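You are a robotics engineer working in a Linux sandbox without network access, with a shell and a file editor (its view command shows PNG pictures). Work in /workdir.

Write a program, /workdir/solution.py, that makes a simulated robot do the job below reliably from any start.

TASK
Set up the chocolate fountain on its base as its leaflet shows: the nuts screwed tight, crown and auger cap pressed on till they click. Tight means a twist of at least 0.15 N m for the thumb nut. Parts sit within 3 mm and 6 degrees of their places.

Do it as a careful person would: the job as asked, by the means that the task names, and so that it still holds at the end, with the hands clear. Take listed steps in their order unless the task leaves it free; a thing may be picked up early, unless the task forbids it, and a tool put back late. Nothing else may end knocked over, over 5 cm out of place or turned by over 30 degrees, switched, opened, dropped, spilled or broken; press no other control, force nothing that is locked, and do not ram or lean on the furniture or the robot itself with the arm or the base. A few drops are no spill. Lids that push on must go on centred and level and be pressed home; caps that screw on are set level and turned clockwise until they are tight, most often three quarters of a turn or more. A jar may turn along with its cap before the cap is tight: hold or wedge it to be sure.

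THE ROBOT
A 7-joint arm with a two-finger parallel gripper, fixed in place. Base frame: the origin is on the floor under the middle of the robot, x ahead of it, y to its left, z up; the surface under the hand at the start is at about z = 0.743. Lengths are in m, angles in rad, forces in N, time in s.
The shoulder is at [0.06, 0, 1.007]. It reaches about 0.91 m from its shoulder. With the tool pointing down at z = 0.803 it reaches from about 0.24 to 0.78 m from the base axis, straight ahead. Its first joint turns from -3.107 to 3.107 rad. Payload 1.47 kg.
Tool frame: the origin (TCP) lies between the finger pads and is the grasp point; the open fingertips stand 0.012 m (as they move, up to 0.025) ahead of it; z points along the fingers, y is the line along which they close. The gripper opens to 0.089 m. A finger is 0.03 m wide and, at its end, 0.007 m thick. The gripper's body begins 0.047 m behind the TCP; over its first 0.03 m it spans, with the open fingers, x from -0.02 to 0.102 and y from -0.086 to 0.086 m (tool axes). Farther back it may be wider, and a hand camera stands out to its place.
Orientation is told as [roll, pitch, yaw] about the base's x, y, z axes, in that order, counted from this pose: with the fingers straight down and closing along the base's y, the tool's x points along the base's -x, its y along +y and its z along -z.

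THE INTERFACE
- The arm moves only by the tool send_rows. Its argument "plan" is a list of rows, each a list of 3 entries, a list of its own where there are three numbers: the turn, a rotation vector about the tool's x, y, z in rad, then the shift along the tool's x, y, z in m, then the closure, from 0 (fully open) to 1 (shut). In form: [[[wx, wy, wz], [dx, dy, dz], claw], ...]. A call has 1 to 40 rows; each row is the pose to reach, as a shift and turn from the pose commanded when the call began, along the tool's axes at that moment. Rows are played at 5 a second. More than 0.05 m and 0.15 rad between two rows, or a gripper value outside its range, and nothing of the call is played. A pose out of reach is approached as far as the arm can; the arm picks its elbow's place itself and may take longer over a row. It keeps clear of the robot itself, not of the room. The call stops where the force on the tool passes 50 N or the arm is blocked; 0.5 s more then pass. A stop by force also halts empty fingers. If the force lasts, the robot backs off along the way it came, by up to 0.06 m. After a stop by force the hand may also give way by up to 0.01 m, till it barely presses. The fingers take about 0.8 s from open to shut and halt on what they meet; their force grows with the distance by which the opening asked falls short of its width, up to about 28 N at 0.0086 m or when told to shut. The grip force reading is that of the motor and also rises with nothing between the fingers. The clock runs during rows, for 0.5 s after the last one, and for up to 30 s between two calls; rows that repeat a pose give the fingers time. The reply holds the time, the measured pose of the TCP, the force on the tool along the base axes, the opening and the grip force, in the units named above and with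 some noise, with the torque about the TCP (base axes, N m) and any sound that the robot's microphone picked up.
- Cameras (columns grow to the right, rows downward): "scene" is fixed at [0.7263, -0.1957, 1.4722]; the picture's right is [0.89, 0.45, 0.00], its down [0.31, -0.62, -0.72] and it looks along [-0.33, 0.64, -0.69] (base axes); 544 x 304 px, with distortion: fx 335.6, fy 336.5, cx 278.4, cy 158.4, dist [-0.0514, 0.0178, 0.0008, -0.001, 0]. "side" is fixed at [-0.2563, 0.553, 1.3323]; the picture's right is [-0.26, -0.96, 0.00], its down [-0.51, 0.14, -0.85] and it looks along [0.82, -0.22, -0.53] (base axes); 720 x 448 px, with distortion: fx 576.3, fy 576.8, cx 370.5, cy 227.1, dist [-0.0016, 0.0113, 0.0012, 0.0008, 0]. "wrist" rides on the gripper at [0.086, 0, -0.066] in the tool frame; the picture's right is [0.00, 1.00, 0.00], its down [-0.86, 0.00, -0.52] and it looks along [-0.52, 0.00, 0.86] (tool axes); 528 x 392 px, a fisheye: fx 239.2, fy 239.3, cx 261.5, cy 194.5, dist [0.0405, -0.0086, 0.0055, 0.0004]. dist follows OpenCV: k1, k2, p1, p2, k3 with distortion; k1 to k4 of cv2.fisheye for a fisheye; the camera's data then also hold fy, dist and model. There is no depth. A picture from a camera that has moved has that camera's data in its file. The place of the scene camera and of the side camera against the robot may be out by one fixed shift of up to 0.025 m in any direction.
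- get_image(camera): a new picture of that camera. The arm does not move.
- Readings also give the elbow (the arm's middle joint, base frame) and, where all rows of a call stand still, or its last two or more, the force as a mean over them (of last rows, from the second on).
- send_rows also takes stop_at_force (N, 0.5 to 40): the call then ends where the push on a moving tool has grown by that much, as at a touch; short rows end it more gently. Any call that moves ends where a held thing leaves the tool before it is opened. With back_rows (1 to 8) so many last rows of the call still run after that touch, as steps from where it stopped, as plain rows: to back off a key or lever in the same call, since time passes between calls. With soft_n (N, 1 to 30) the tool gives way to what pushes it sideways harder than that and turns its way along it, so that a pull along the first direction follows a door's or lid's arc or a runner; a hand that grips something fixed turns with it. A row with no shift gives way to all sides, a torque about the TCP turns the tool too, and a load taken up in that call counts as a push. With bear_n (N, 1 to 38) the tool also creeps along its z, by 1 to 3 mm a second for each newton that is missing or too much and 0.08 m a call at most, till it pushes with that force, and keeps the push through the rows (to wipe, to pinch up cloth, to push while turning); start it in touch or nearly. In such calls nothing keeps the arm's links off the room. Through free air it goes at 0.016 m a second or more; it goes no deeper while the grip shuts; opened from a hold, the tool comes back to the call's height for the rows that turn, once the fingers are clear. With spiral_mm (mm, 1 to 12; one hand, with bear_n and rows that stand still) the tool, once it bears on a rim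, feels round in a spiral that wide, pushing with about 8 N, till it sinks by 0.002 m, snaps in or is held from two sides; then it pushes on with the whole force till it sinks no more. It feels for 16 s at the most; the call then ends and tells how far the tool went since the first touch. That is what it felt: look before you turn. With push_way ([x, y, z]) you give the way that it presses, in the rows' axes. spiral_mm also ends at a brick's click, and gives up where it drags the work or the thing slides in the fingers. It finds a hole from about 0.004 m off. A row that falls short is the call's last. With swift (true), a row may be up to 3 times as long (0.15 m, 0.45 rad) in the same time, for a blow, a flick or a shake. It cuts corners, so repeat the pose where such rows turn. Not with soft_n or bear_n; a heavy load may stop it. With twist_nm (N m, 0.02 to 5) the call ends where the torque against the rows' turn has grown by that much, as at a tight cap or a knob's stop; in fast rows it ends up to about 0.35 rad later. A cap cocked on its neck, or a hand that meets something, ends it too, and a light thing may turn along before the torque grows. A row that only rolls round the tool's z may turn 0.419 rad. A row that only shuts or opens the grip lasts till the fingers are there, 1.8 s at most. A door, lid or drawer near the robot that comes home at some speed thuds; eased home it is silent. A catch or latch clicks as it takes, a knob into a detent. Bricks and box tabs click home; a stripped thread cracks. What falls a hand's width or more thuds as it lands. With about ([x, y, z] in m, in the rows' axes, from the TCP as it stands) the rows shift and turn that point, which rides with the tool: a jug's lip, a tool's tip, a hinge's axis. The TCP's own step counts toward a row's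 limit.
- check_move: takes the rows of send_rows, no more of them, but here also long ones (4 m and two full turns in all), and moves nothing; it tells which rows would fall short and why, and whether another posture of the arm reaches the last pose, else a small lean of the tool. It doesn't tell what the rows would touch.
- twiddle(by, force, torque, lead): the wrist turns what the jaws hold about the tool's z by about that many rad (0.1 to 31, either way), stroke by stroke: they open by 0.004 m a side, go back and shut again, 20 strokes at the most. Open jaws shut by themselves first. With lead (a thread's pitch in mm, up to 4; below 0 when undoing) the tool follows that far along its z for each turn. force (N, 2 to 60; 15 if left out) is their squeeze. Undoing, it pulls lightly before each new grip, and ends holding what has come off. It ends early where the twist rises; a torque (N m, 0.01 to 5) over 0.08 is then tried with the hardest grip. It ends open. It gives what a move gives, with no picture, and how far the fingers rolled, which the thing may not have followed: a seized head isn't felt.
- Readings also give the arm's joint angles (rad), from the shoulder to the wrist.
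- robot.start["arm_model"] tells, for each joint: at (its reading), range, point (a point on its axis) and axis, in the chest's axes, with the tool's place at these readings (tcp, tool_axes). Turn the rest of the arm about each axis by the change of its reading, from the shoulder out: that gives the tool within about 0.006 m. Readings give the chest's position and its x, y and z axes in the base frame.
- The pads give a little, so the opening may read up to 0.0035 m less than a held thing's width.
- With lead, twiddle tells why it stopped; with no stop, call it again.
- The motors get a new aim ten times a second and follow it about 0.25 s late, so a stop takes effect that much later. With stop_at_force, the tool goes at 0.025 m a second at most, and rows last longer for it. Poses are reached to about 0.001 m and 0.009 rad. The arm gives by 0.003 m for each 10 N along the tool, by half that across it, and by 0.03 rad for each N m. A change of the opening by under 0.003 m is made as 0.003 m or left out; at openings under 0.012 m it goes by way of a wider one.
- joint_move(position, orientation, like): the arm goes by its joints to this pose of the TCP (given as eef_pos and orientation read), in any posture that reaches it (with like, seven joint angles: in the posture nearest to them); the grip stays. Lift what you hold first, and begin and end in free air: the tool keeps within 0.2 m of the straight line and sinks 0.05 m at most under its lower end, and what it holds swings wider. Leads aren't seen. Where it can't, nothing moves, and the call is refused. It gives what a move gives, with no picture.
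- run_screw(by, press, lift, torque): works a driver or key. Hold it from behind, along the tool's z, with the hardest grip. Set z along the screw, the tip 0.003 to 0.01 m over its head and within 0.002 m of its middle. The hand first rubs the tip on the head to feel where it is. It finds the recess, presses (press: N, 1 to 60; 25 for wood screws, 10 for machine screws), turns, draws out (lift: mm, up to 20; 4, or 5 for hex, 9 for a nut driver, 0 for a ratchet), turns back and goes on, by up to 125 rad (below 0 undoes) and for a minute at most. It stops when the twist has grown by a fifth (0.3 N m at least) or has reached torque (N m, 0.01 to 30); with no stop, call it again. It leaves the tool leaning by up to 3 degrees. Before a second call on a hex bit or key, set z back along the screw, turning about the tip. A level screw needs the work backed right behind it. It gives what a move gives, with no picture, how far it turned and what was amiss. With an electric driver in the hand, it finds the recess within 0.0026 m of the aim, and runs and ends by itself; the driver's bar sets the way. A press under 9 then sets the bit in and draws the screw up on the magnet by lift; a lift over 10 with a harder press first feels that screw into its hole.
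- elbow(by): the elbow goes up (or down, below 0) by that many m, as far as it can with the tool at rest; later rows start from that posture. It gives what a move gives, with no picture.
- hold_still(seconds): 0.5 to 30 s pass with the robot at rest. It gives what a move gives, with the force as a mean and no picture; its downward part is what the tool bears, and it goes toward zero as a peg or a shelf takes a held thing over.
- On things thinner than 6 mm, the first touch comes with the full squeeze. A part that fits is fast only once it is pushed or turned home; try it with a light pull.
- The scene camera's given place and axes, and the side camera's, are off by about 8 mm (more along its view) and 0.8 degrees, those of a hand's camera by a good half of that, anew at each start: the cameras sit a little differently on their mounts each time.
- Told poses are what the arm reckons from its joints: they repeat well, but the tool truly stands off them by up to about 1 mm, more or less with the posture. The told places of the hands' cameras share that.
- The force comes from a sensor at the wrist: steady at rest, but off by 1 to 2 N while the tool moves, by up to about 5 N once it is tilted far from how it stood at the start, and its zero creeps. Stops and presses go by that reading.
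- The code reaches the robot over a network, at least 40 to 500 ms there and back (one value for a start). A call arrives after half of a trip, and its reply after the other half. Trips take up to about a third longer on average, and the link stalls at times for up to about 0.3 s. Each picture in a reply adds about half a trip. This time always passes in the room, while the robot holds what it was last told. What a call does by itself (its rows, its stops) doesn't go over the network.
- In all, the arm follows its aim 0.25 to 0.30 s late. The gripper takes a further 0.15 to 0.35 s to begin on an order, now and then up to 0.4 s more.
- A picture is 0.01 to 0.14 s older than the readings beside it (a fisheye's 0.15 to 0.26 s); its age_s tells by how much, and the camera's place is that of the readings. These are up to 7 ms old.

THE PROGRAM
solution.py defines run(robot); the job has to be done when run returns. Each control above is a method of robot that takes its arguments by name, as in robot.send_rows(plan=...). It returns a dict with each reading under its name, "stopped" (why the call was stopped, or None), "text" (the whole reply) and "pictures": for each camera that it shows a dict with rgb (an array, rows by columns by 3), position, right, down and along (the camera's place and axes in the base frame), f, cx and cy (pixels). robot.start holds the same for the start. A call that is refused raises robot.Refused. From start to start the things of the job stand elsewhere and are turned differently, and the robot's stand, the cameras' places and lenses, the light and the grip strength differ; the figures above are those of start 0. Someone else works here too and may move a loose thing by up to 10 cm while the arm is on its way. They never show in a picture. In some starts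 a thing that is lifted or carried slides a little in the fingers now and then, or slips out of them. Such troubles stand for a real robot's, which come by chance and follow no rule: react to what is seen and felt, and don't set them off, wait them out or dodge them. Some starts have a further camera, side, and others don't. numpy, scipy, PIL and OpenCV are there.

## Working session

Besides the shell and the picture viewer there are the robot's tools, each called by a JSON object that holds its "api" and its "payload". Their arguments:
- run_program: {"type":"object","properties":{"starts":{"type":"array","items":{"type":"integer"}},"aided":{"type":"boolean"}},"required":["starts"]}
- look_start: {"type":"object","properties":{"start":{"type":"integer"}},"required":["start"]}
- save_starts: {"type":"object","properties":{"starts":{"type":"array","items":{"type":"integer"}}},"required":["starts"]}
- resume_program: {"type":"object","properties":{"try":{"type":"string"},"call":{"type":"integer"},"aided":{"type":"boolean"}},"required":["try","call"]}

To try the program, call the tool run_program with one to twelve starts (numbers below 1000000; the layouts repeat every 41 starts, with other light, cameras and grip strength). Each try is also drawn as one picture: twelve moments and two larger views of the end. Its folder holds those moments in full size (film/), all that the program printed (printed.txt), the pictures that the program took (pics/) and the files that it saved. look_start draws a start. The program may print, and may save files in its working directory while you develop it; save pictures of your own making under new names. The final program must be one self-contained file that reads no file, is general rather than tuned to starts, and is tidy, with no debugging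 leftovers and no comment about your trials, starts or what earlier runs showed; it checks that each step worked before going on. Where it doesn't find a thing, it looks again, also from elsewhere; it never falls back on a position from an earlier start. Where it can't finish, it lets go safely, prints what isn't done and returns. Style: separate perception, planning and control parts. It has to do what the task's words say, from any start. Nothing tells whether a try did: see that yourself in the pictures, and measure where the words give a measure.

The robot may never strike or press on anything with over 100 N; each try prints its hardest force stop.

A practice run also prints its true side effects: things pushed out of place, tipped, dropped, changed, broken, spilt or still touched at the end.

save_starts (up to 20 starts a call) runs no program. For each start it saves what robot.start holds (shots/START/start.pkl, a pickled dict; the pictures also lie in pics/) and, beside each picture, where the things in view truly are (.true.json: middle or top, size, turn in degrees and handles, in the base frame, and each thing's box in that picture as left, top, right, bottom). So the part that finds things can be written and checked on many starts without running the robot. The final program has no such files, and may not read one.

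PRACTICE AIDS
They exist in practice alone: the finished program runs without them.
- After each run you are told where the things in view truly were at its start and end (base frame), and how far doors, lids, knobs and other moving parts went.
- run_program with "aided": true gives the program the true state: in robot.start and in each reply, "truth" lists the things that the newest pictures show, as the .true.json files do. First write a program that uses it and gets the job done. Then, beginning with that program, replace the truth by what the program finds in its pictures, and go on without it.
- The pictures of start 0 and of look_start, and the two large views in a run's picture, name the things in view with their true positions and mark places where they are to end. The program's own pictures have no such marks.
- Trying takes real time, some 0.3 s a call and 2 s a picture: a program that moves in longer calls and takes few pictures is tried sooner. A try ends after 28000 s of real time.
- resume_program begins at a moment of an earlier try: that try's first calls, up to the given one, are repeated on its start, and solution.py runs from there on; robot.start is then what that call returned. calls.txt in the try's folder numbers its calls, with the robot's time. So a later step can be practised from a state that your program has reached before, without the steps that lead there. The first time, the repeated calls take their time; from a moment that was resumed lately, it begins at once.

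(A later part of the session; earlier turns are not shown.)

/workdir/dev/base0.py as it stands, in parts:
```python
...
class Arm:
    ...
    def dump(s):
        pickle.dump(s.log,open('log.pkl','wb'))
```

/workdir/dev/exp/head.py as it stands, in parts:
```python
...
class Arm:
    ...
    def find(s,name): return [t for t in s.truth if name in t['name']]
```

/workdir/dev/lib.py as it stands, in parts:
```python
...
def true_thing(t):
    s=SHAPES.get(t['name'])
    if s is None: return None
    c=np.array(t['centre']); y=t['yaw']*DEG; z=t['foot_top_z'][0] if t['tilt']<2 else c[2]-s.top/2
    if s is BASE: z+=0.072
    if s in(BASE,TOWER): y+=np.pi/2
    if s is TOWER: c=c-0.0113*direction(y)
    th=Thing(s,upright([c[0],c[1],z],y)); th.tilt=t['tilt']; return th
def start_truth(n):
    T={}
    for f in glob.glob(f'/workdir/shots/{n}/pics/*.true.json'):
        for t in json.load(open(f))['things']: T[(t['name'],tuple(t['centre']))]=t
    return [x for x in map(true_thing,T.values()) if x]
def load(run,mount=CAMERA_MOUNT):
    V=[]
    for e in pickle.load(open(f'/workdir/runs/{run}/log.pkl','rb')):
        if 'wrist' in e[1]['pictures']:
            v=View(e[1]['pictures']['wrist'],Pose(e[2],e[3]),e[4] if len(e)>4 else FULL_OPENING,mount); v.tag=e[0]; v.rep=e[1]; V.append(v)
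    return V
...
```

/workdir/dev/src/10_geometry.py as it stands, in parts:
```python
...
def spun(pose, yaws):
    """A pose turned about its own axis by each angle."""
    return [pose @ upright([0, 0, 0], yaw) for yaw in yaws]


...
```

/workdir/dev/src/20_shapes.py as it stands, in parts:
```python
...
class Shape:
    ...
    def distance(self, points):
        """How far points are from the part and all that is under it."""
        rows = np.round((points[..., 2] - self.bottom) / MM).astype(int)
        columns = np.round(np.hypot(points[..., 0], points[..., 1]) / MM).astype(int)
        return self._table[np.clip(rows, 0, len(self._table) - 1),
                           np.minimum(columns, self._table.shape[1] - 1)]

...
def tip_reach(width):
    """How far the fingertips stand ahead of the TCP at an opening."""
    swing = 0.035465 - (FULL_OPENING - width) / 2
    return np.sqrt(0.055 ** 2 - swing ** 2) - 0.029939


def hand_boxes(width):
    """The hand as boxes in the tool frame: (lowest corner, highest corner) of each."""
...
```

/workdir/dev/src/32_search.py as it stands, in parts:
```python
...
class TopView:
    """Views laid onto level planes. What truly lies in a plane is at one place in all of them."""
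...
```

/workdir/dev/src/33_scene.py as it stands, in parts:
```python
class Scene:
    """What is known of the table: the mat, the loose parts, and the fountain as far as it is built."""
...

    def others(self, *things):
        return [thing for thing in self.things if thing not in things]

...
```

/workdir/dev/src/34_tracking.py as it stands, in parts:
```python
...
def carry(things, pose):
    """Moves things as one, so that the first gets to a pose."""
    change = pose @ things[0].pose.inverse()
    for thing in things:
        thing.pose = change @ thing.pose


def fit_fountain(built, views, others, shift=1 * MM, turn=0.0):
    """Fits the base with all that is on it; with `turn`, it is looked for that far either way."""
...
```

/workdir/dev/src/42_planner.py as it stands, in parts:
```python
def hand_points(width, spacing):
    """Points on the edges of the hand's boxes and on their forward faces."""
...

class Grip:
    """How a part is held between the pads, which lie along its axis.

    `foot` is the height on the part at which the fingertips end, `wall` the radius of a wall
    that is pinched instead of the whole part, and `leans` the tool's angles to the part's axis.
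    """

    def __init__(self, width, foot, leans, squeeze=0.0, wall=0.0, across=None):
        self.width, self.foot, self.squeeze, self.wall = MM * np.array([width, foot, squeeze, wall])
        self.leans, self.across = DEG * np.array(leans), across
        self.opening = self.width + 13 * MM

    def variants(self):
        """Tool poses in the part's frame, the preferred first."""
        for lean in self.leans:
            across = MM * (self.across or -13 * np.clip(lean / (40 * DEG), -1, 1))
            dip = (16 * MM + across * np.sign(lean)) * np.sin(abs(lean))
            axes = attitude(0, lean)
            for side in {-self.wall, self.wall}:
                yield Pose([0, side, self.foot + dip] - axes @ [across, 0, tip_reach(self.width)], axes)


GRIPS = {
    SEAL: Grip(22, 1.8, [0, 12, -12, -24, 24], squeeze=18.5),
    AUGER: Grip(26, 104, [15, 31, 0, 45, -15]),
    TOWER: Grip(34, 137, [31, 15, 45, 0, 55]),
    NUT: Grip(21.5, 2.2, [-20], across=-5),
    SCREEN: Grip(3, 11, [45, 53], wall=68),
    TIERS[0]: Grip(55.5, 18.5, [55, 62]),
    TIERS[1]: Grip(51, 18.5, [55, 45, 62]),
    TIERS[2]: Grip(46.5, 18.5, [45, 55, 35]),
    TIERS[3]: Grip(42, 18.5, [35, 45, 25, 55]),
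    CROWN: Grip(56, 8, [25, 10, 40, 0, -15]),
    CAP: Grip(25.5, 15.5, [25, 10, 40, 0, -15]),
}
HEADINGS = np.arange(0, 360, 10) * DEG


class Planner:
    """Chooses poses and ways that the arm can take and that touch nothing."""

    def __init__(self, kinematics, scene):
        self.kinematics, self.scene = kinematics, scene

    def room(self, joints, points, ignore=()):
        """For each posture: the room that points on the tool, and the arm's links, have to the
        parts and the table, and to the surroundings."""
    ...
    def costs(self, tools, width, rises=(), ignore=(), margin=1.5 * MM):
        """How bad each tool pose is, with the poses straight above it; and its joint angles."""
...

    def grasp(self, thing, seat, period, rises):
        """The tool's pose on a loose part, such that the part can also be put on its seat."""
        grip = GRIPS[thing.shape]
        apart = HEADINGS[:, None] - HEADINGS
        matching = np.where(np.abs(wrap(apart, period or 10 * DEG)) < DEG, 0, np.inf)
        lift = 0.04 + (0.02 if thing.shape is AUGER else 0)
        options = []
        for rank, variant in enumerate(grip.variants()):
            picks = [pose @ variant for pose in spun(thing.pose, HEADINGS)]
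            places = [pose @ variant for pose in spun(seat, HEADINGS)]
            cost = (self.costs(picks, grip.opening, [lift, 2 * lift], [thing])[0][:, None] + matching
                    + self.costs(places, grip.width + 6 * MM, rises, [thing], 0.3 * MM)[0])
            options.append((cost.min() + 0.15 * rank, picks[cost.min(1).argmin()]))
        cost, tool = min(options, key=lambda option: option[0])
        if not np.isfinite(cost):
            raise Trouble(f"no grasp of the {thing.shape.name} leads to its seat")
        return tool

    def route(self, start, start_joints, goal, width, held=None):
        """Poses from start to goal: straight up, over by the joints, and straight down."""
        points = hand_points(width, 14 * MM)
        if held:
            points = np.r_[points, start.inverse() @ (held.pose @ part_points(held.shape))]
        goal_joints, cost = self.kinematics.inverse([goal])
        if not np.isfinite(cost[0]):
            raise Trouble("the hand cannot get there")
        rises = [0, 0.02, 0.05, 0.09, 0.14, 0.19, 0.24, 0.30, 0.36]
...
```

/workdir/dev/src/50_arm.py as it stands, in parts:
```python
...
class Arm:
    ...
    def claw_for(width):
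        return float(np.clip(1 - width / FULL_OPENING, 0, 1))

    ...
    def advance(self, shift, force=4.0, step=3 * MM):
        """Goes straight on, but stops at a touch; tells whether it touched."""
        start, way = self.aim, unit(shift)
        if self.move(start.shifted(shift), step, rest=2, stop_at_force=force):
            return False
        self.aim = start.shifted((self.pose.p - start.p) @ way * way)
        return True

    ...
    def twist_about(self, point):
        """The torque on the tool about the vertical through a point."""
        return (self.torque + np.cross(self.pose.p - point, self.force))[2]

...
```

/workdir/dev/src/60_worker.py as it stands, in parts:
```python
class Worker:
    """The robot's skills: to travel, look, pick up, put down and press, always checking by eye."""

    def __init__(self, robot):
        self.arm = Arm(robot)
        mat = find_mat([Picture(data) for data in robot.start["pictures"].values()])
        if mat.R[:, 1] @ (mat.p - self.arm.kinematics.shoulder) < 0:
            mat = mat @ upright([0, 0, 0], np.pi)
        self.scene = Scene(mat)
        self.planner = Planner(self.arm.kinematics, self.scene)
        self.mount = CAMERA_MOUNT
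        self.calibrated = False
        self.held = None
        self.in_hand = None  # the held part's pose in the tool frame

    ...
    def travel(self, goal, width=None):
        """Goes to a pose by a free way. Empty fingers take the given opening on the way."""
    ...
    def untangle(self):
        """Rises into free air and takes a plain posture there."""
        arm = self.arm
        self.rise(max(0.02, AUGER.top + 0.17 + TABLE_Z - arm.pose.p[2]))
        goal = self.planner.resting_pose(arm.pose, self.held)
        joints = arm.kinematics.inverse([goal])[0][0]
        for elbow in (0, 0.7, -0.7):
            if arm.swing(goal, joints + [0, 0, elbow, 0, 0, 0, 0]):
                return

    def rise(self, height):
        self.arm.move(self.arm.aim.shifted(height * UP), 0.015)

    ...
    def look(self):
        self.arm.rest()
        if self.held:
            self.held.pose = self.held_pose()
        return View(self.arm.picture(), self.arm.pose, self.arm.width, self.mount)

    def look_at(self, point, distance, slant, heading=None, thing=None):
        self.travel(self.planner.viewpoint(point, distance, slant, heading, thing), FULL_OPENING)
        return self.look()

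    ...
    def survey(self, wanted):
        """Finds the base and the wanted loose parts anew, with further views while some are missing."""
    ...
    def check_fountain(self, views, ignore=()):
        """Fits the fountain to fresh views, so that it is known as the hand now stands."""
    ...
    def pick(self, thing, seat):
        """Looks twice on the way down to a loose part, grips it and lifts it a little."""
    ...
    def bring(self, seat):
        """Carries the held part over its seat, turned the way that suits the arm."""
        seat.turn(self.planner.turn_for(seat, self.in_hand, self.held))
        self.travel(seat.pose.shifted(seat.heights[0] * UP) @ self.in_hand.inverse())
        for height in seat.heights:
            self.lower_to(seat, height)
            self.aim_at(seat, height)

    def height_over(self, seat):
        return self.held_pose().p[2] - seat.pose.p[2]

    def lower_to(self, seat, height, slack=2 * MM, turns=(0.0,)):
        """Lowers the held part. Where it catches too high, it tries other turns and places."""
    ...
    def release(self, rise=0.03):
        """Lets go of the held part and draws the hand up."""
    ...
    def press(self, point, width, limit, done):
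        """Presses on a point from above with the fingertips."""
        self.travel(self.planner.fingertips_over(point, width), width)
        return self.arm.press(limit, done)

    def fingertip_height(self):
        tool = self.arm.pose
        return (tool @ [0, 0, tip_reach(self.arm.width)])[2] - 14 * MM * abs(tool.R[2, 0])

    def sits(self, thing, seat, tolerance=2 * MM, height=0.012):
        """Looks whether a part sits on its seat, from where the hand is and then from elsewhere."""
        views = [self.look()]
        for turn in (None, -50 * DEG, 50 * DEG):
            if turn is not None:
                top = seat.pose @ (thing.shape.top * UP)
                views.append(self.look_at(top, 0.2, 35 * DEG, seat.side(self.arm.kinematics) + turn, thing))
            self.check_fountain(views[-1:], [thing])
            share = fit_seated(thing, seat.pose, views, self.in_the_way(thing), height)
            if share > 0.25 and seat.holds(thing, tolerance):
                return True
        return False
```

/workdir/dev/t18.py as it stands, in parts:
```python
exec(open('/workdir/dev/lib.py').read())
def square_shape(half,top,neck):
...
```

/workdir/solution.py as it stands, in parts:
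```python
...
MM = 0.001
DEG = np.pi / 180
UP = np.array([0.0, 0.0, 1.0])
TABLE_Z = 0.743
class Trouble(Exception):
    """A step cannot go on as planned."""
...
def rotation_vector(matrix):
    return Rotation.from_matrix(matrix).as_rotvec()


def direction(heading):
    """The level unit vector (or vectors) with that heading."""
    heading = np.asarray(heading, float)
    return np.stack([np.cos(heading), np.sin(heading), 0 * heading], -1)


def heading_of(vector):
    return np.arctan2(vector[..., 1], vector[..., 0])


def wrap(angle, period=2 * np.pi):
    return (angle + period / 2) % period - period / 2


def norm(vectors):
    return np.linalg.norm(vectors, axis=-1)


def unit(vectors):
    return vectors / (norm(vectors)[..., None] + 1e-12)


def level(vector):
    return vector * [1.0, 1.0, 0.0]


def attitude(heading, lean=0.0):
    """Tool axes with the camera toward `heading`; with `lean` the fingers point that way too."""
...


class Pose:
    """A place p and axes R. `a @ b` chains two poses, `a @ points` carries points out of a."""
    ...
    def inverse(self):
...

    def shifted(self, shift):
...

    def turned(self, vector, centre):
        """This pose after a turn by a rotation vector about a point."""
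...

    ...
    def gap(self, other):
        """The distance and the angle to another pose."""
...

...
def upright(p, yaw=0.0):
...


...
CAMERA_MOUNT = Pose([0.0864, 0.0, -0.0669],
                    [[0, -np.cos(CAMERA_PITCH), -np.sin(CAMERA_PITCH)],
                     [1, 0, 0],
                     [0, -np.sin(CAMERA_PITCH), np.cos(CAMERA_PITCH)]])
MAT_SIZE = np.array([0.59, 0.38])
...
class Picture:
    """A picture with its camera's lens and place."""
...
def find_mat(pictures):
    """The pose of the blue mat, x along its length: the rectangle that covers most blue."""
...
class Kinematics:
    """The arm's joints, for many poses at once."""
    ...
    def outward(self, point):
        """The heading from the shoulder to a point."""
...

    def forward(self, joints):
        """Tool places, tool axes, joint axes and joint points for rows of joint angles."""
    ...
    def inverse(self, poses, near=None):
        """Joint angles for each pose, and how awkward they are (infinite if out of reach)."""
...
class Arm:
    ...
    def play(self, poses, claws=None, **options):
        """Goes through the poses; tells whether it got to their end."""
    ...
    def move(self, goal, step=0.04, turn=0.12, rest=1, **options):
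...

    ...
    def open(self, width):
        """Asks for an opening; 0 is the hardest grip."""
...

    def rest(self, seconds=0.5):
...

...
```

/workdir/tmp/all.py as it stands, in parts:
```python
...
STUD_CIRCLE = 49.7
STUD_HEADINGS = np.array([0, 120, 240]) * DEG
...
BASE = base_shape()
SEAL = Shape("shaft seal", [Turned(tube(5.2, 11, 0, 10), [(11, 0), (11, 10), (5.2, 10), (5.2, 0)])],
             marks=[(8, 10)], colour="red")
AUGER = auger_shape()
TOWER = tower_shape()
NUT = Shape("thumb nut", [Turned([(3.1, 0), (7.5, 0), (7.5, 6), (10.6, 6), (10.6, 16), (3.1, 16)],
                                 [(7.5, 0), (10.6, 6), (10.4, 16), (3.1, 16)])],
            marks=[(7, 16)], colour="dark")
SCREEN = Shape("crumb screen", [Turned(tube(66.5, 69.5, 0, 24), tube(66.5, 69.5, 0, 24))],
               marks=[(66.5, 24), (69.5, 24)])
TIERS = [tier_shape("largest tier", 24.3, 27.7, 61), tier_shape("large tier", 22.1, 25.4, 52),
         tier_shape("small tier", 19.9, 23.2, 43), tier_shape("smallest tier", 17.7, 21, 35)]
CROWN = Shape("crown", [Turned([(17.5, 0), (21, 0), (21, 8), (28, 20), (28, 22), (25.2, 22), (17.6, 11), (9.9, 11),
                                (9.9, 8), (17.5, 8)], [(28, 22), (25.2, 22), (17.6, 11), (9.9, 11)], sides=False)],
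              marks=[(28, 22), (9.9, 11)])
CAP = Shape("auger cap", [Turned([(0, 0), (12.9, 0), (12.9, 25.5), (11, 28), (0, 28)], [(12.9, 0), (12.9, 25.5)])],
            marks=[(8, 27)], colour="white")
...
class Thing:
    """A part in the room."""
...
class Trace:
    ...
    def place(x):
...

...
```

```bash
cd /workdir; python3 - <<'EOF'
p='/workdir/dev/src/33_scene.py'; s=open(p).read()
s=s.replace("""    def others(self, *things):""","""    def find(self, shape):
        return [thing for thing in self.loose if thing.shape is shape]

    def top_view(self, views):
        return TopView(views, self.mat, MAT_SIZE + 0.24, self.mat_colour)

    def others(self, *things):""")
open(p,'w').write(s)

p='/workdir/dev/src/42_planner.py'; s=open(p).read()
old=s[s.index("class Grip:"):s.index("class Planner")]
new='''class Grip:
    """How a part is held between the pads, which lie along its axis. Lengths are in mm.

    `foot` is the height on the part at which the fingertips end, `wall` the radius of a wall
    that is pinched instead of the whole part, and `leans` the tool's angles to the part's axis.
    """

    def __init__(self, width, foot, leans, squeeze=0.0, wall=0.0, across=None, lift=40, release=9):
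        self.width, self.foot, self.squeeze, self.wall, self.lift = MM * np.array([width, foot, squeeze, wall, lift])
        self.leans, self.across = DEG * np.array(leans), across
        self.opening, self.release = self.width + 13 * MM, self.width + release * MM

    def variants(self):
        """Tool poses in the part's frame, the preferred first."""
        for lean in self.leans:
            across = MM * (self.across or -13 * np.clip(lean / (40 * DEG), -1, 1))
            dip = (16 * MM + across * np.sign(lean)) * np.sin(abs(lean))
            axes = attitude(0, lean)
            for side in sorted({-self.wall, self.wall}):
                yield Pose([0, side, self.foot + dip] - axes @ [across, 0, tip_reach(self.width)], axes)

    def holds(self, width):
        return max(self.width - 5 * MM, 1.5 * MM) < width < self.width + 2.5 * MM

    def centred(self, in_hand):
        """A part's pose in the tool frame, after the pads have squared and centred it."""
        axis = in_hand.axis
        squared = in_hand.turned(np.cross(axis, unit(axis * [1, 0, 1])), in_hand @ (self.foot * UP))
        return squared.shifted([0, self.wall * np.sign(squared.p[1]) - squared.p[1], 0])


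GRIPS = {
    SEAL: Grip(22, 1.8, [0, 12, -12, -24, 24], squeeze=18.5),
    AUGER: Grip(26, 104, [15, 31, 0, 45, -15], lift=60),
    TOWER: Grip(34, 137, [31, 15, 45, 0, 55]),
    NUT: Grip(21.5, 2.2, [-20], across=-5, release=6.5),
    SCREEN: Grip(3, 11, [45, 53], wall=68, release=7),
    TIERS[0]: Grip(55.5, 18.5, [55, 62]),
    TIERS[1]: Grip(51, 18.5, [55, 45, 62]),
    TIERS[2]: Grip(46.5, 18.5, [45, 55, 35]),
    TIERS[3]: Grip(42, 18.5, [35, 45, 25, 55]),
    CROWN: Grip(56, 8, [25, 10, 40, 0, -15]),
    CAP: Grip(25.5, 15.5, [25, 10, 40, 0, -15]),
}
HEADINGS = np.arange(0, 360, 10) * DEG
PIN_TOP = 172  # mm over the bowl's floor: the top of the seated auger


class Seat:
    """Where a part belongs on the base. Lengths are in mm over the bowl's floor.

    `stops` are the heights at which the part halts on its way down, to be aimed. It fits
    again after a turn by `period`, and the arm needs `leeway` to turn it either way.
    """

    def __init__(self, base, shape, height, stops, stud=None, period=0.0, leeway=0.0):
        self.base, self.shape, self.period, self.leeway = base, shape, period, leeway
        self.heights = MM * (np.array(stops) - height)
        self.place = Pose(height * MM * UP)
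        if stud is not None:
            self.place = upright([0, 0, 0], stud) @ self.place.shifted([STUD_CIRCLE * MM, 0, 0])

    @property
    def pose(self):
        return self.base.pose @ self.place

    def turn(self, angle):
        self.place = self.place @ upright([0, 0, 0], angle)

    def holds(self, thing, tolerance):
        offset = thing.pose.p - self.pose.p
        return norm(level(offset)) < 2.5 * MM and abs(offset[2]) < tolerance and thing.pose.tilt < 5 * DEG


'''
s=s.replace(old,new)
old=s[s.index("    def grasp("):s.index("    def route(")]
new='''    def _placing_costs(self, seat, tool_on_part, turns, thing):
        """How bad it is to put a part down turned by each angle."""
        if seat is None:
            return np.zeros(len(turns))
        width = GRIPS[seat.shape].release
        rises = np.linspace(0, seat.heights[0], 3)[1:]
        return np.mean([self.costs([pose @ tool_on_part for pose in spun(seat.pose, turns + leeway)],
                                   width, rises, [thing], 0.3 * MM)[0]
                        for leeway in sorted({-seat.leeway, 0.0, seat.leeway})], 0)

    def grasp(self, thing, seat, near=None):
        """The tool's pose on a loose part, such that the part can also be put on its seat.

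        A grasp that is like the pose `near` is preferred.
        """
        grip = GRIPS[thing.shape]
        period = seat.period if seat and seat.period else HEADINGS[1]
        matching = np.where(np.abs(wrap(HEADINGS[:, None] - HEADINGS, period)) < DEG, 0, np.inf)
        options = []
        for rank, variant in enumerate(grip.variants()):
            picks = [pose @ variant for pose in spun(thing.pose, HEADINGS)]
            cost = self.costs(picks, grip.opening, [grip.lift, grip.lift + 0.03], [thing])[0] + 0.15 * rank
            if near:
                cost += [3 * near.gap(pick)[1] + 20 * near.gap(pick)[0] for pick in picks]
            if cost.min() < min((option[0] for option in options), default=np.inf):
                cost += (matching + self._placing_costs(seat, variant, HEADINGS, thing)).min(1)
                options.append((cost.min(), picks[cost.argmin()]))
        cost, tool = min(options, key=lambda option: option[0], default=(np.inf, None))
        if not np.isfinite(cost):
            raise Trouble(f"no grasp of the {thing.shape.name} leads to its seat")
        return tool

    def turn_for(self, seat, in_hand, thing):
        """By how much to turn a seat, so that the arm can put the held part on it."""
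        turns = np.arange(0, 2 * np.pi - DEG, seat.period or HEADINGS[1])
        cost = self._placing_costs(seat, in_hand.inverse(), turns, thing)
        if not np.isfinite(cost.min()):
            raise Trouble(f"the {seat.shape.name} is held so that it cannot be put on")
        return turns[cost.argmin()]

    def fingertips_over(self, point, width):
        """A tool pose, as upright as may be, with the fingertips a little over a point."""
        leans, headings = np.meshgrid(DEG * np.array([0, 5, 10, 15]), HEADINGS)
        axes = [attitude(heading, lean) for heading, lean in zip(headings.flat, leans.flat)]
        tools = [Pose(point + 0.01 * UP - R @ [0, 0, tip_reach(width)], R) for R in axes]
        return tools[self.best(tools, width, [0.015], extra=leans.ravel() / (5 * DEG), margin=-5 * MM)]

    def stroke(self, stud):
        """The first and last heading between which the hand can turn a nut on a stud."""
        grip, headings = GRIPS[NUT], np.arange(52, -53, -4) * DEG
        tools = [pose @ next(grip.variants()) for pose in spun(stud, headings)]
        cost, joints = self.costs(tools, grip.release, [0.025], self.scene.built)
        first, best = 0, (0.0, 0.0)
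        for last in range(len(headings)):
            if not np.isfinite(cost[last]):
                first = last + 1
            elif np.abs(joints[last] - joints[max(last - 1, first)]).max() > 0.4:
                first = last
            elif headings[first] - headings[last] > best[0] - best[1]:
                best = (headings[first], headings[last])
        return best

    def rim_arc(self, angle, place):
        """Tool poses that pinch the bowl's rim and turn the base, leaving it near a place.

        Drawn round by its rim, the base turns about a point on its other side. Also gives
        the pose in which it will end.
        """
        base, slope = self.scene.base.pose, 47.5 * DEG
        options = []
        for heading, side in itertools.product(HEADINGS, (-1, 1)):
            out = direction(heading)
            along, across = -np.cos(slope) * out - np.sin(slope) * UP, side * np.cross(UP, out)
            pinch = base @ Pose(92 * MM * out + 20.5 * MM * UP - 5 * MM * along,
                                np.c_[across, np.cross(along, across), along])
            pivot = base @ (-35 * MM * out)
            end = base.turned(angle * UP, pivot)
            crowded = any(norm(level(thing.pose.p - end.p)) < 0.07 + thing.shape.radius for thing in self.scene.loose)
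            options.append((pinch, pivot, end, (norm(level(end.p - place)) / 0.025) ** 2 + 5 * crowded))
        tools = [pinch.turned(share * angle * UP, pivot) for pinch, pivot, _, _ in options for share in (0, 0.33, 0.67, 1)]
        cost, joints = self.costs(tools, RIM_OPENING, [0.05], self.scene.built)
        smooth = np.abs(np.diff(joints.reshape(-1, 4, 7), axis=1)).max((1, 2)) < 1.0
        cost = np.where(smooth, cost.reshape(-1, 4).mean(1), np.inf) + [option[3] for option in options]
        if not np.isfinite(cost.min()):
            raise Trouble("the base cannot be turned")
        pinch, pivot, end, _ = options[cost.argmin()]
        shares = np.linspace(0, 1, int(abs(angle) / (2.5 * DEG)) + 2)
        return [pinch.turned(share * angle * UP, pivot) for share in shares], end

    def resting_pose(self, tool):
        """A high pose near the robot, on the tool's side."""
        joints = np.array([[self.kinematics.outward(tool.p), -0.2, 0, 1.6, 0, 1.35, 0]])
        p, R = self.kinematics.forward(joints)[:2]
        return Pose(p[0], R[0]), joints[0]

'''
s=s.replace(old,new)
s=s.replace("HEADINGS = np.arange(0, 360, 10) * DEG\n","HEADINGS = np.arange(0, 360, 10) * DEG\nRIM_OPENING = 19 * MM\n")
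open(p,'w').write(s)

p='/workdir/dev/src/60_worker.py'; s=open(p).read()
s=s.replace("""        self.rise(max(0.02, AUGER.top + 0.17 + TABLE_Z - arm.pose.p[2]))
        goal = self.planner.resting_pose(arm.pose, self.held)
        joints = arm.kinematics.inverse([goal])[0][0]
""","""        self.rise(max(0.02, TABLE_Z + 0.38 - arm.pose.p[2]))
        goal, joints = self.planner.resting_pose(arm.pose)
""")
s=s.replace("class Worker:","""SURVEY_ROUNDS = [
    ([(-0.2, -0.09), (0, -0.09), (0.2, -0.09), (0.2, 0.1), (0, 0.1), (-0.2, 0.1)], 8 * DEG),
    ([(-0.3, 0), (-0.1, -0.15), (-0.1, 0.12), (0.1, 0.12), (0.1, -0.15), (0.3, 0)], 22 * DEG),
]
SEARCH = MM * np.array([(0, 0, 0), (1, 0, 0), (-1, 0, 0), (0, 1, 0), (0, -1, 0)])


class Worker:""")
s=s.replace("""        seat.turn(self.planner.turn_for(seat, self.in_hand, self.held))
        self.travel(seat""","""        self.travel(seat""").replace('"""Carries the held part over its seat, turned the way that suits the arm."""','"""Carries the held part over its seat and aims it at each stop on the way down."""')
s=s.replace("seat.side(self.arm.kinematics) + turn","self.arm.kinematics.outward(top) + turn")
open(p,'w').write(s)
EOF
cat > dev/src/70_job.py <<'EOF'
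# ======================================================================================
# The job
# ======================================================================================

THREAD_PITCH = 1 * MM
TIGHT = 0.17  # N m, a little over what the task asks for
LEAST_STROKE = 38 * DEG


class Job(Worker):
    """The leaflet's steps."""

    def __init__(self, robot):
        super().__init__(robot)
        self.left = [SEAL, AUGER, TOWER, NUT, NUT, NUT, SCREEN, *TIERS, CROWN, CAP]
        self.open_studs = list(STUD_HEADINGS)
        self.home = None

    def run(self):
        steps = {SEAL: self.fit_seal, AUGER: self.fit_auger, TOWER: self.fit_tower, NUT: self.fit_nut,
                 SCREEN: self.fit_screen, CROWN: self.fit_crown, CAP: self.fit_cap}
        self.survey(self.left)
        self.home = self.scene.base.pose
        while self.left:
            shape = self.left[0]
            thing = steps.get(shape, self.fit_tier)(shape)
            self.scene.loose.remove(thing)
            self.scene.built.append(thing)
            self.left.pop(0)
        self.rise(0.08)

    def fetch(self, shape, seat):
        if not self.scene.find(shape):
            raise Trouble(f"the {shape.name} is not to be found")
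        self.pick(self.scene.find(shape)[0], seat)

    def put_on(self, seat, slack=2 * MM, turns=(0.0,)):
        """Fetches a part, lowers it onto its seat and lets go."""
        self.fetch(seat.shape, seat)
        seat.turn(self.planner.turn_for(seat, self.in_hand, self.held))
        self.bring(seat)
        self.lower_to(seat, -2 * MM, slack + 2 * MM, turns)
        return self.release()

    def confirm(self, thing, seat, tolerance=2 * MM):
        if not self.sits(thing, seat, tolerance):
            raise Trouble(f"the {thing.shape.name} does not sit right")
        thing.pose = seat.pose
        return thing

    def fit_seal(self, shape):
        seat = Seat(self.scene.base, shape, 0, [30])
        seal = self.put_on(seat, 13 * MM)
        for _ in range(2):
            top = seat.pose @ (shape.top * UP)
            self.press(top + 11 * MM * UP, 12.5 * MM, 38, lambda: self.fingertip_height() < top[2] + 0.2 * MM)
            self.rise(0.03)
            self.arm.open(0.04)
            if self.sits(seal, seat):
                break
        return self.confirm(seal, seat)

    def fit_auger(self, shape):
        """The shaft's square is set to one of the three studs: that leaves three ways to try."""
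        seat = Seat(self.scene.base, shape, 10, [30], period=90 * DEG, leeway=30 * DEG)
        for auger in self.scene.find(shape):
            seat.turn(30 * DEG * round(wrap(auger.pose.yaw - seat.pose.yaw) / (30 * DEG)))
        return self.confirm(self.put_on(seat, 3 * MM, DEG * np.array([0, 30, -30, -15, 15])), seat)

    def fit_tower(self, shape):
        seat = Seat(self.scene.base, shape, 0, [PIN_TOP + 8, 25], period=shape.period)
        return self.confirm(self.put_on(seat), seat)

    def fit_screen(self, shape):
        seat = Seat(self.scene.base, shape, 0, [PIN_TOP + 14, 30])
        self.turn_base_back()
        return self.confirm(self.put_on(seat), seat)

    def fit_tier(self, shape):
        seat = Seat(self.scene.base, shape, 37.5 + 28 * TIERS.index(shape), [PIN_TOP + 8])
        return self.confirm(self.put_on(seat), seat)

    def fit_crown(self, shape):
        seat = Seat(self.scene.base, shape, 149, [PIN_TOP + 6])
        return self.click_on(self.put_on(seat, 4 * MM), seat, 16 * MM, 10 * MM)

    def fit_cap(self, shape):
        seat = Seat(self.scene.base, shape, 157, [PIN_TOP + 6])
        return self.click_on(self.put_on(seat, 4 * MM), seat, shape.top + 2 * MM, 3 * MM)

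    def click_on(self, thing, seat, height, width):
        self.check_fountain([self.look()], [thing])
        thing.pose = seat.pose
        if not self.press(seat.pose @ (height * UP), width, 42, lambda: self.arm.clicked):
            raise Trouble(f"the {thing.shape.name} did not click")
        self.rise(0.025)
        self.arm.open(0.07)
        return self.confirm(thing, seat)

    # -- the nuts

    def nut_seat(self, stud):
        return Seat(self.scene.base, NUT, 4, [23], stud)

    def stroke_at(self, pose):
        first, last = self.planner.stroke(pose)
        return first - last

    def fit_nut(self, shape):
        stud = self.reachable_stud()
        seat = self.nut_seat(stud)
        first, last = self.planner.stroke(seat.pose)
        self.fetch(shape, None)
        seat.turn(first - heading_of(self.in_hand.inverse().R[:, 1]) - np.pi / 2)
        self.bring(seat)
        self.lower_to(seat, 4 * MM, 4.5 * MM)
        nut, seat = self.held, self.nut_seat(stud)
        self.screw_down(seat, first, last)
        self.release()
        self.confirm(nut, seat)
        self.open_studs.remove(stud)
        return nut

    def reachable_stud(self):
        """A stud without a nut at which the hand has room to turn. The base is turned if need be."""
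        for _ in range(3):
            stud = max(self.open_studs, key=lambda stud: self.stroke_at(self.nut_seat(stud).pose))
            pose, base = self.nut_seat(stud).pose, self.scene.base.pose
            if self.stroke_at(pose) >= LEAST_STROKE:
                return stud
            for angle in sorted(np.arange(-100, 101, 10) * DEG, key=abs):
                if self.stroke_at(pose.turned(angle * UP, base.p)) > LEAST_STROKE:
                    self.turn_base(angle, self.home.p - 0.02 * direction(self.arm.kinematics.outward(base.p)))
                    break
        raise Trouble("a stud is out of reach")

    def screw_down(self, seat, first, last):
        """Turns the held nut clockwise, stroke by stroke, till it is tight."""
        arm, grip = self.arm, GRIPS[NUT]
        tool_on_nut, stud = next(grip.variants()), seat.pose

        def arc(start, end, height, step):
            headings = np.linspace(start, end, int(abs(end - start) / step) + 2)
            drops = np.minimum(headings - start, 0) / (2 * np.pi) * THREAD_PITCH
            return [stud @ upright(max(height + drop, 0) * UP, heading) @ tool_on_nut
                    for heading, drop in zip(headings, drops)]

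        def take_anew(height, shut=True):
            now = heading_of(stud.R.T @ arm.aim.R[:, 1]) + np.pi / 2
            back = arc(wrap(now), first, height, 20 * DEG)
            poses = [arm.aim] + back + [back[-1]] * 3
            if not arm.play(poses, [arm.claw_for(grip.release)] * (len(poses) - 1) + [1.0 if shut else arm.claw_for(grip.release)], swift=True):
                raise Trouble(f"the hand was stopped at the nut: {arm.stopped}")

        height = min(self.height_over(seat), 6.5 * MM)
        held_turn = [arm.aim.turned(-angle * UP, stud.p) for angle in np.linspace(0, first - last, 15)[1:]]
        arm.play(held_turn + held_turn[-1:], twist_nm=0.2)
        for _ in range(int(10 * 2 * np.pi / (first - last))):
            take_anew(height)
            poses = arc(first, last, height, 8 * DEG)
            if arm.play(poses[1:] + poses[-1:], twist_nm=0.2):
                height = max(height - (first - last) / (2 * np.pi) * THREAD_PITCH, 0)
                continue
            take_anew(height, shut=False)
            if self.tighten(arc(first, max(last, first - 40 * DEG), height, 3 * DEG)[1:], stud.p):
                return
        raise Trouble("a thumb nut does not get tight")

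    def tighten(self, poses, axis):
        """Turns a nut in small steps till the pads slip on it; tells whether it held the twist."""
        arm = self.arm
        arm.rest(1.0)
        unloaded, twists = arm.twist_about(axis), []
        arm.open(0)
        for pose in poses:
            arm.play([pose] * 3)
            twists.append(arm.twist_about(axis) - unloaded)
            if twists[-1] > 0.3 or arm.stopped:
                break
        self.twists = twists
        return np.mean(sorted(twists)[-3:]) >= TIGHT

    def turn_base(self, angle, place):
        """Pinches the bowl's rim and draws the base round."""
        arm, scene = self.arm, self.scene
        poses, end = self.planner.rim_arc(angle, place)
        away = -0.04 * poses[0].axis
        self.travel(poses[0].shifted(away), RIM_OPENING)
        if arm.advance(-away, 5, 5 * MM):
            arm.move(poses[0].shifted(away))
            raise Trouble("the fingers met something at the bowl's rim")
        arm.open(0)
        if arm.width > 1.5 * MM:
            arm.play(poses[1:] + poses[-1:])
            carry(scene.built, end)
        arm.open(RIM_OPENING)
        arm.move(arm.aim.shifted(-0.04 * arm.aim.axis), 0.01)
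        middle = scene.base.pose.p + 0.02 * UP
        views = [self.look_at(middle, 0.3, 25 * DEG, arm.kinematics.outward(middle) + turn, scene.built[2])
                 for turn in (-45 * DEG, 45 * DEG)]
        fit_fountain(scene.built, views, scene.loose, 8 * MM, 36 * DEG)

    def turn_base_back(self):
        for _ in range(2):
            angle = wrap(self.home.yaw - self.scene.base.pose.yaw)
            if abs(angle) > 20 * DEG or norm(self.home.p - self.scene.base.pose.p) > 0.035:
                self.turn_base(angle, self.home.p)


def run(robot):
    job = Job(robot)
    try:
        job.run()
    except Trouble as trouble:
        print(f"Stopped: {trouble}. Not done: {', '.join(shape.name for shape in job.left)}.")
EOF
cat > dev/tail.py <<'EOF'


# ---------------------------------------------------------------- development only
import pickle, time, traceback, functools
_L=open('log.txt','w'); _S={'n':0,'t':0,'views':[],'truth':{},'depth':0,'job':None}
np.set_printoptions(suppress=True,linewidth=250,precision=1)
def _log(*a): print(f"{_S['n']:4d} {_S['t']:6.1f}",' '*_S['depth'],*a,file=_L,flush=True)
class _Robot:
    def __init__(s,r): s.r=r; s.start=r.start; s.Refused=r.Refused
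    def __getattr__(s,name):
        def call(**k):
            _S['n']+=1
            try: rep=getattr(s.r,name)(**k)
            except s.r.Refused as e: _log('REFUSED',name,e); raise
            _S['t']=rep.get('time_s',_S['t'])
            if name!='get_image':
                extra=[l for l in rep['text'].split('\n') if l.startswith(('heard','stopped'))]
                _log('.',name[:4],len(k.get('plan',())),{a:b for a,b in k.items() if a in('stop_at_force','twist_nm')} or '',np.array(rep['eef_pos'])*1e3,'F',np.array(rep['wrist_force']),'w %.1f g %.0f'%(rep['gripper_width']*1e3,rep['grip_force']),'q',np.array(rep['joint angles']),*[e[:90] for e in extra])
            else: _S['truth']=rep.get('truth')
            return rep
        return call
def _fmt(x):
    if isinstance(x,Thing): return f"<{x.shape.name} {x.pose.p*1e3} t{x.pose.tilt/DEG:.1f}"+(f" y{x.pose.yaw/DEG:.1f}" if x.shape.period else '')+f" s{getattr(x,'share',0):.2f}>"
    if isinstance(x,Seat): return f"seat{x.pose.p*1e3}"
    if isinstance(x,Shape): return x.name
    if isinstance(x,Pose): return f"P{x.p*1e3}h{(heading_of(x.R[:,1])+np.pi/2)/DEG:.0f}/{np.arccos(min(1,abs(x.R[2,2])))/DEG:.0f}"
    if isinstance(x,View): return f"v{x.index}"
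    if isinstance(x,(list,tuple)): return '['+' '.join(map(_fmt,x[:15]))+']' if x and not isinstance(x[0],Pose) else '[..]'
    if isinstance(x,(float,np.floating)): return f"{x:.4f}"
    if isinstance(x,np.ndarray): return str(np.round(x,4).tolist())
    return '' if callable(x) else str(x)
def _wrap(cls,name,after=None):
    f=getattr(cls,name)
    @functools.wraps(f)
    def g(s,*a,**k):
        _log('>',name,*map(_fmt,a)); _S['depth']+=1; t=time.process_time()
        try: r=f(s,*a,**k)
        except Trouble as e: _log('TROUBLE',name,e); raise
        finally: _S['depth']-=1
        _log('<',name,_fmt(r) if r is not None else '',after(s,*a) if after else '',f'cpu{time.process_time()-t:.0f}')
        return r
    setattr(cls,name,g)
_look=Worker.look
def _look2(s):
    v=_look(s); v.index=len(_S['views']); _S['views'].append(1)
    names={id(x):k for k,x in globals().items() if isinstance(x,Shape)}
    things=[(t.shape.name,t.pose.p,t.pose.R,'built' if t in s.scene.built else 'held' if t is s.held else 'loose') for t in s.scene.things+([s.held] if s.held else [])]
    pickle.dump(dict(rgb=v.rgb,focus=v.focus,centre=v.centre,bend=v.bend,tool=(v.tool.p,v.tool.R),width=v.width,mount=(s.mount.p,s.mount.R),things=things,truth=_S['truth'],call=_S['n'],mat=(s.scene.mat.p,s.scene.mat.R),mat_colour=s.scene.mat_colour),open(f'v{v.index:03d}.pkl','wb'))
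    _log('view',v.index); return v
Worker.look=_look2
def _wrapf(name,after):
    f=globals()[name]
    def g(*a,**k):
        pre=after(*a); r=f(*a,**k); _log('=',name,pre,'->',after(*a),_fmt(r)); return r
    globals()[name]=g
for _n in('refit','fit_held','fit_seated'): _wrapf(_n,lambda t,*a:_fmt(t))
_wrapf('fit_fountain',lambda b,*a:_fmt(b[0]))
_wrap(Worker,'survey',lambda s,*a:_fmt(s.scene.things)+' mount '+str(np.r_[(CAMERA_MOUNT.inverse()@s.mount).p,rotation_vector((CAMERA_MOUNT.inverse()@s.mount).R)]*1e3))
_wrap(Worker,'lower_to',lambda s,seat,*a:'h %.1f'%(s.height_over(seat)*1e3))
_wrap(Job,'tighten',lambda s,*a:np.round(s.twists,2).tolist())
for _n in('travel','untangle','pick','bring','release','press','sits'): _wrap(Worker,_n)
for _n in [n for n in vars(Job) if n.startswith(('fit_','turn_base','screw_down','recover'))]: _wrap(Job,_n)
_run=run
def run(robot):
    try: _run(_Robot(robot))
    except Exception: _log(traceback.format_exc()); print(traceback.format_exc()[-900:])
    print('time',_S['t'],'calls',_S['n'],'views',len(_S['views']))
EOF
cat > dev/build.sh <<'EOF'
#!/bin/bash
# build.sh [final]
cd /workdir; cat dev/src/*.py > solution.py; [ "$1" = final ] || cat dev/tail.py >> solution.py; python3 -m py_compile solution.py && wc -l solution.py
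EOF
chmod +x dev/build.sh; dev/build.sh
cat > dev/t19.py <<'EOF'
# offline: is there a plan for every part in every known layout?
exec(open('/workdir/dev/lib.py').read())
for n in map(int,sys.argv[1:]):
    s=pickle.load(open(f'/workdir/shots/{n}/start.pkl','rb')); K=Kinematics(s); T=start_truth(n)
    U=[]
    for t in T:
        if not any(norm(t.pose.p-u.pose.p)<0.005 for u in U): U.append(t)
    mat=find_mat([Picture(p) for p in s['pictures'].values()])
    if mat.R[:,1]@(mat.p-K.shoulder)<0: mat=mat@upright([0,0,0],np.pi)
    sc=Scene(mat); sc.unknown=0; sc.built=[t for t in U if t.shape is BASE]; sc.loose=[t for t in U if t.shape is not BASE]; P=Planner(K,sc); b=sc.base
    seats=[Seat(b,SEAL,0,[30]),Seat(b,AUGER,10,[30],period=90*DEG,leeway=30*DEG),Seat(b,TOWER,0,[180,25],period=120*DEG)]+[Seat(b,NUT,4,[23],a) for a in STUD_HEADINGS]+[Seat(b,SCREEN,0,[186,30])]+[Seat(b,t,37.5+28*k,[180]) for k,t in enumerate(TIERS)]+[Seat(b,CROWN,149,[178]),Seat(b,CAP,157,[178])]
    out=[]; t0=time.time()
    for seat in seats:
        th=(sc.find(seat.shape) or [None])[0]; nm=seat.shape.name[:5]
        if th is None: out.append(nm+' ?'); sc.built.append(Thing(seat.shape,seat.pose)); continue
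        try:
            tool=P.grasp(th,None if seat.shape is NUT else seat); o=f'{nm} {np.arccos(-tool.R[2,2])/DEG:.0f}'
            if seat.shape is NUT:
                f,l=P.stroke(seat.pose); o+=f' s{(f-l)/DEG:.0f}'
                if f-l<LEAST_STROKE:
                    for angle in sorted(np.arange(-100,101,10)*DEG,key=abs):
                        f,l=P.stroke(seat.pose.turned(angle*UP,b.pose.p))
                        if f-l>LEAST_STROKE: break
                    arc,end=P.rim_arc(angle,b.pose.p-0.02*direction(K.outward(b.pose.p))); o+=f' turn{angle/DEG:.0f} az{wrap(heading_of(arc[0].p-b.pose.p)-K.outward(b.pose.p))/DEG:.0f}'
            else: P.turn_for(seat,tool.inverse()@th.pose,th)
            if seat.shape in (SEAL,CROWN,CAP): o+=f' p{np.arccos(-P.fingertips_over(seat.pose.p+.025*UP,.01).R[2,2])/DEG:.0f}'
            out.append(o)
        except Trouble as e: out.append(f'{nm} FAIL({e})')
        sc.loose.remove(th); th.pose=seat.pose; sc.built.append(th)
    print(n,f'{time.time()-t0:.0f}s',' | '.join(out),flush=True)
EOF
python3 dev/t19.py 0 4 7 11 16 20
```

```text
1915 solution.py
0 4s shaft nan p0 | auger 15 | tower 31 | thumb FAIL(the base cannot be turned) | thumb 20 s104 | thumb 20 s104 | crumb FAIL(no grasp of the crumb screen leads to its seat) | large 62 | large 55 | small 45 | small 35 | crown 25 p5 | auger 25 p5
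4 3s shaft 0 p0 | auger 15 | tower 31 | thumb 20 s104 | thumb 20 s92 | thumb 20 s104 | crumb FAIL(no grasp of the crumb screen leads to its seat) | large 62 | large 55 | small 45 | small 35 | crown 25 p0 | auger 25 p0
7 3s shaft 12 p0 | auger 15 | tower 31 | thumb 20 s104 | thumb 20 s92 | thumb 20 s104 | crumb FAIL(no grasp of the crumb screen leads to its seat) | large 62 | large 55 | small 45 | small 35 | crown 25 p0 | auger 25 p0
11 4s shaft FAIL(no grasp of the shaft seal leads to its seat) | auger 15 | tower 31 | thumb FAIL(the base cannot be turned) | thumb 20 s88 | thumb 20 s68 | crumb FAIL(no grasp of the crumb screen leads to its seat) | large 55 | large 55 | small 45 | small 35 | crown 25 p10 | auger 25 p10
16 4s shaft 0 p0 | auger 15 | tower 31 | thumb FAIL(no grasp of the thumb nut leads to its seat) | thumb 20 s92 | thumb 20 s76 | crumb FAIL(no grasp of the crumb screen leads to its seat) | large 55 | large 55 | small 45 | small 35 | crown 25 p10 | auger 25 p10
20 4s shaft 12 p0 | auger 15 | tower 31 | thumb 20 s104 | thumb 20 s96 | thumb 20 s104 | crumb FAIL(no grasp of the crumb screen leads to its seat) | large 62 | large 55 | small 45 | small 35 | crown 25 p0 | auger 25 p0/workdir/dev/t19.py:17: RuntimeWarning: invalid value encountered in arccos
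  tool=P.grasp(th,None if seat.shape is NUT else seat); o=f'{nm} {np.arccos(-tool.R[2,2])/DEG:.0f}'
```

```bash
cd /workdir; cat > dev/t20.py <<'EOF'
exec(open('/workdir/dev/t19.py').read().split("    seats=")[0].replace("for n in map(int,sys.argv[1:]):","for n in [0]:"))
def why(tool,width,ignore=()):
    out=[]
    for k,(low,high) in enumerate(hand_boxes(width)):
        ticks=[np.linspace(a,b,9) for a,b in zip(low,high)]; Pp=np.stack(np.meshgrid(*ticks),-1).reshape(-1,3); W=tool@Pp
        for t in sc.others(*ignore):
            d=t.shape.distance(t.pose.inverse()@W); i=d.argmin(); L=t.pose.inverse()@W[i]
            if d[i]<0.002: out.append(f'box{k} {t.shape.name} {d[i]*1e3:.1f} at {Pp[i]*1e3} r{np.hypot(*L[:2])*1e3:.1f} z{L[2]*1e3:.1f}')
    return '\n'.join(out)
sc.built+=[Thing(AUGER,b.pose.shifted(.01*UP)),Thing(TOWER,b.pose)] if (b:=sc.base) else []
sc.built+=[Thing(NUT,Seat(b,NUT,4,[23],a).pose) for a in STUD_HEADINGS]
v=next(GRIPS[SCREEN].variants()); print(why(b.pose@upright([0,0,0],30*DEG)@v,0.010))
out=direction(K.outward(b.pose.p)+130*DEG); slope=47.5*DEG
for side in(-1,1):
    along, across = -np.cos(slope) * out - np.sin(slope) * UP, side * np.cross(UP, out)
    pinch=Pose(b.pose.p+92 * MM * out + 20.5 * MM * UP - 5 * MM * along,np.c_[across, np.cross(along, across), along])
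    print(K.inverse([pinch]),P.room(K.inverse([pinch])[0],hand_points(.019,.007),sc.built))
for az in range(60,200,10):
    o=direction(K.outward(b.pose.p)+az*DEG); r=[]
    for side in(-1,1):
        along, across = -np.cos(slope) * o - np.sin(slope) * UP, side * np.cross(UP, o)
        pinch=Pose(b.pose.p+92 * MM * o + 20.5 * MM * UP - 5 * MM * along,np.c_[across, np.cross(along, across), along])
        c,q=P.costs([pinch],.019,[.05],sc.built); r+=[c[0],q[0]]
    print(az,*r)
for n in (11,16):
  for f in glob.glob(f'/workdir/shots/{n}/pics/*scene*.true.json'):
    print([(t['name'],t['tilt'],t['foot_top_z']) for t in json.load(open(f))['things'] if t['tilt']>2])
EOF
python3 dev/t20.py
```

```text
box0 base -1.0 at [-16.    12.    24.92] r80.0 z10.7
(array([[ 1.06,  0.48,  0.  ,  1.92, -1.11,  0.77,  0.45]]), array([0.12])) (array([-0.01]), array([0.04]))
(array([[ 1.06,  0.48,  0.  ,  1.92, -1.11,  0.77, -2.69]]), array([0.14])) (array([-0.01]), array([0.04]))
60 inf [ 1.06  1.39  0.    0.27 -0.48  1.98  0.76] inf [ 1.06  1.39  0.    0.27 -0.48  1.98 -2.38]
70 inf [ 1.1   1.38  0.    0.31 -0.56  1.89  0.63] inf [ 1.1   1.38  0.    0.31 -0.56  1.89 -2.51]
80 inf [ 1.13  1.55  0.    0.02 -0.65  1.91  0.43] inf [ 1.13  1.55  0.    0.02 -0.65  1.91 -2.71]
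90 1.2426942055231276 [ 1.14  1.11  0.    0.82 -0.68  1.55  0.51] inf [ 1.14  1.11  0.    0.82 -0.68  1.55 -2.63]
100 inf [ 1.14  0.87  0.    1.24 -0.75  1.31  0.52] inf [ 1.14  0.87  0.    1.24 -0.75  1.31 -2.63]
110 inf [ 1.13  0.71  0.    1.52 -0.85  1.11  0.5 ] inf [ 1.13  0.71  0.    1.52 -0.85  1.11 -2.65]
120 inf [ 1.1   0.58  0.    1.74 -0.97  0.94  0.47] inf [ 1.1   0.58  0.    1.74 -0.97  0.94 -2.67]
130 inf [ 1.06  0.48  0.    1.92 -1.11  0.77  0.45] inf [ 1.06  0.48  0.    1.92 -1.11  0.77 -2.69]
140 inf [ 0.99  0.4   0.    2.05 -1.28  0.6   0.44] inf [ 0.99  0.4   0.    2.05 -1.28  0.6  -2.71]
150 inf [ 0.9   0.34  0.    2.14 -1.49  0.43  0.44] 1.6863989848939234 [ 0.9   0.34  0.    2.14 -1.49  0.43 -2.7 ]
160 4.882647652285966 [ 0.8   0.31  0.    2.17 -1.75  0.27  0.48] 4.020537443742931 [ 0.8   0.31  0.    2.17 -1.75  0.27 -2.66]
170 inf [ 0.71  0.32  0.    2.13 -2.12  0.1   0.64] inf [ 0.71  0.32  0.    2.13 -2.12  0.1  -2.5 ]
180 inf [ 0.76  0.34  0.    2.45  0.   -0.39 -1.57] inf [ 0.76  0.34  0.    2.45  0.   -0.39  1.57]
190 inf [0.81 0.32 0.   2.13 2.12 0.1  2.5 ] inf [ 0.81  0.32  0.    2.13  2.12  0.1  -0.64]
[('shaft seal', 14, [0.737, 0.754])]
[('thumb nut', 12, [0.738, 0.76])]
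```

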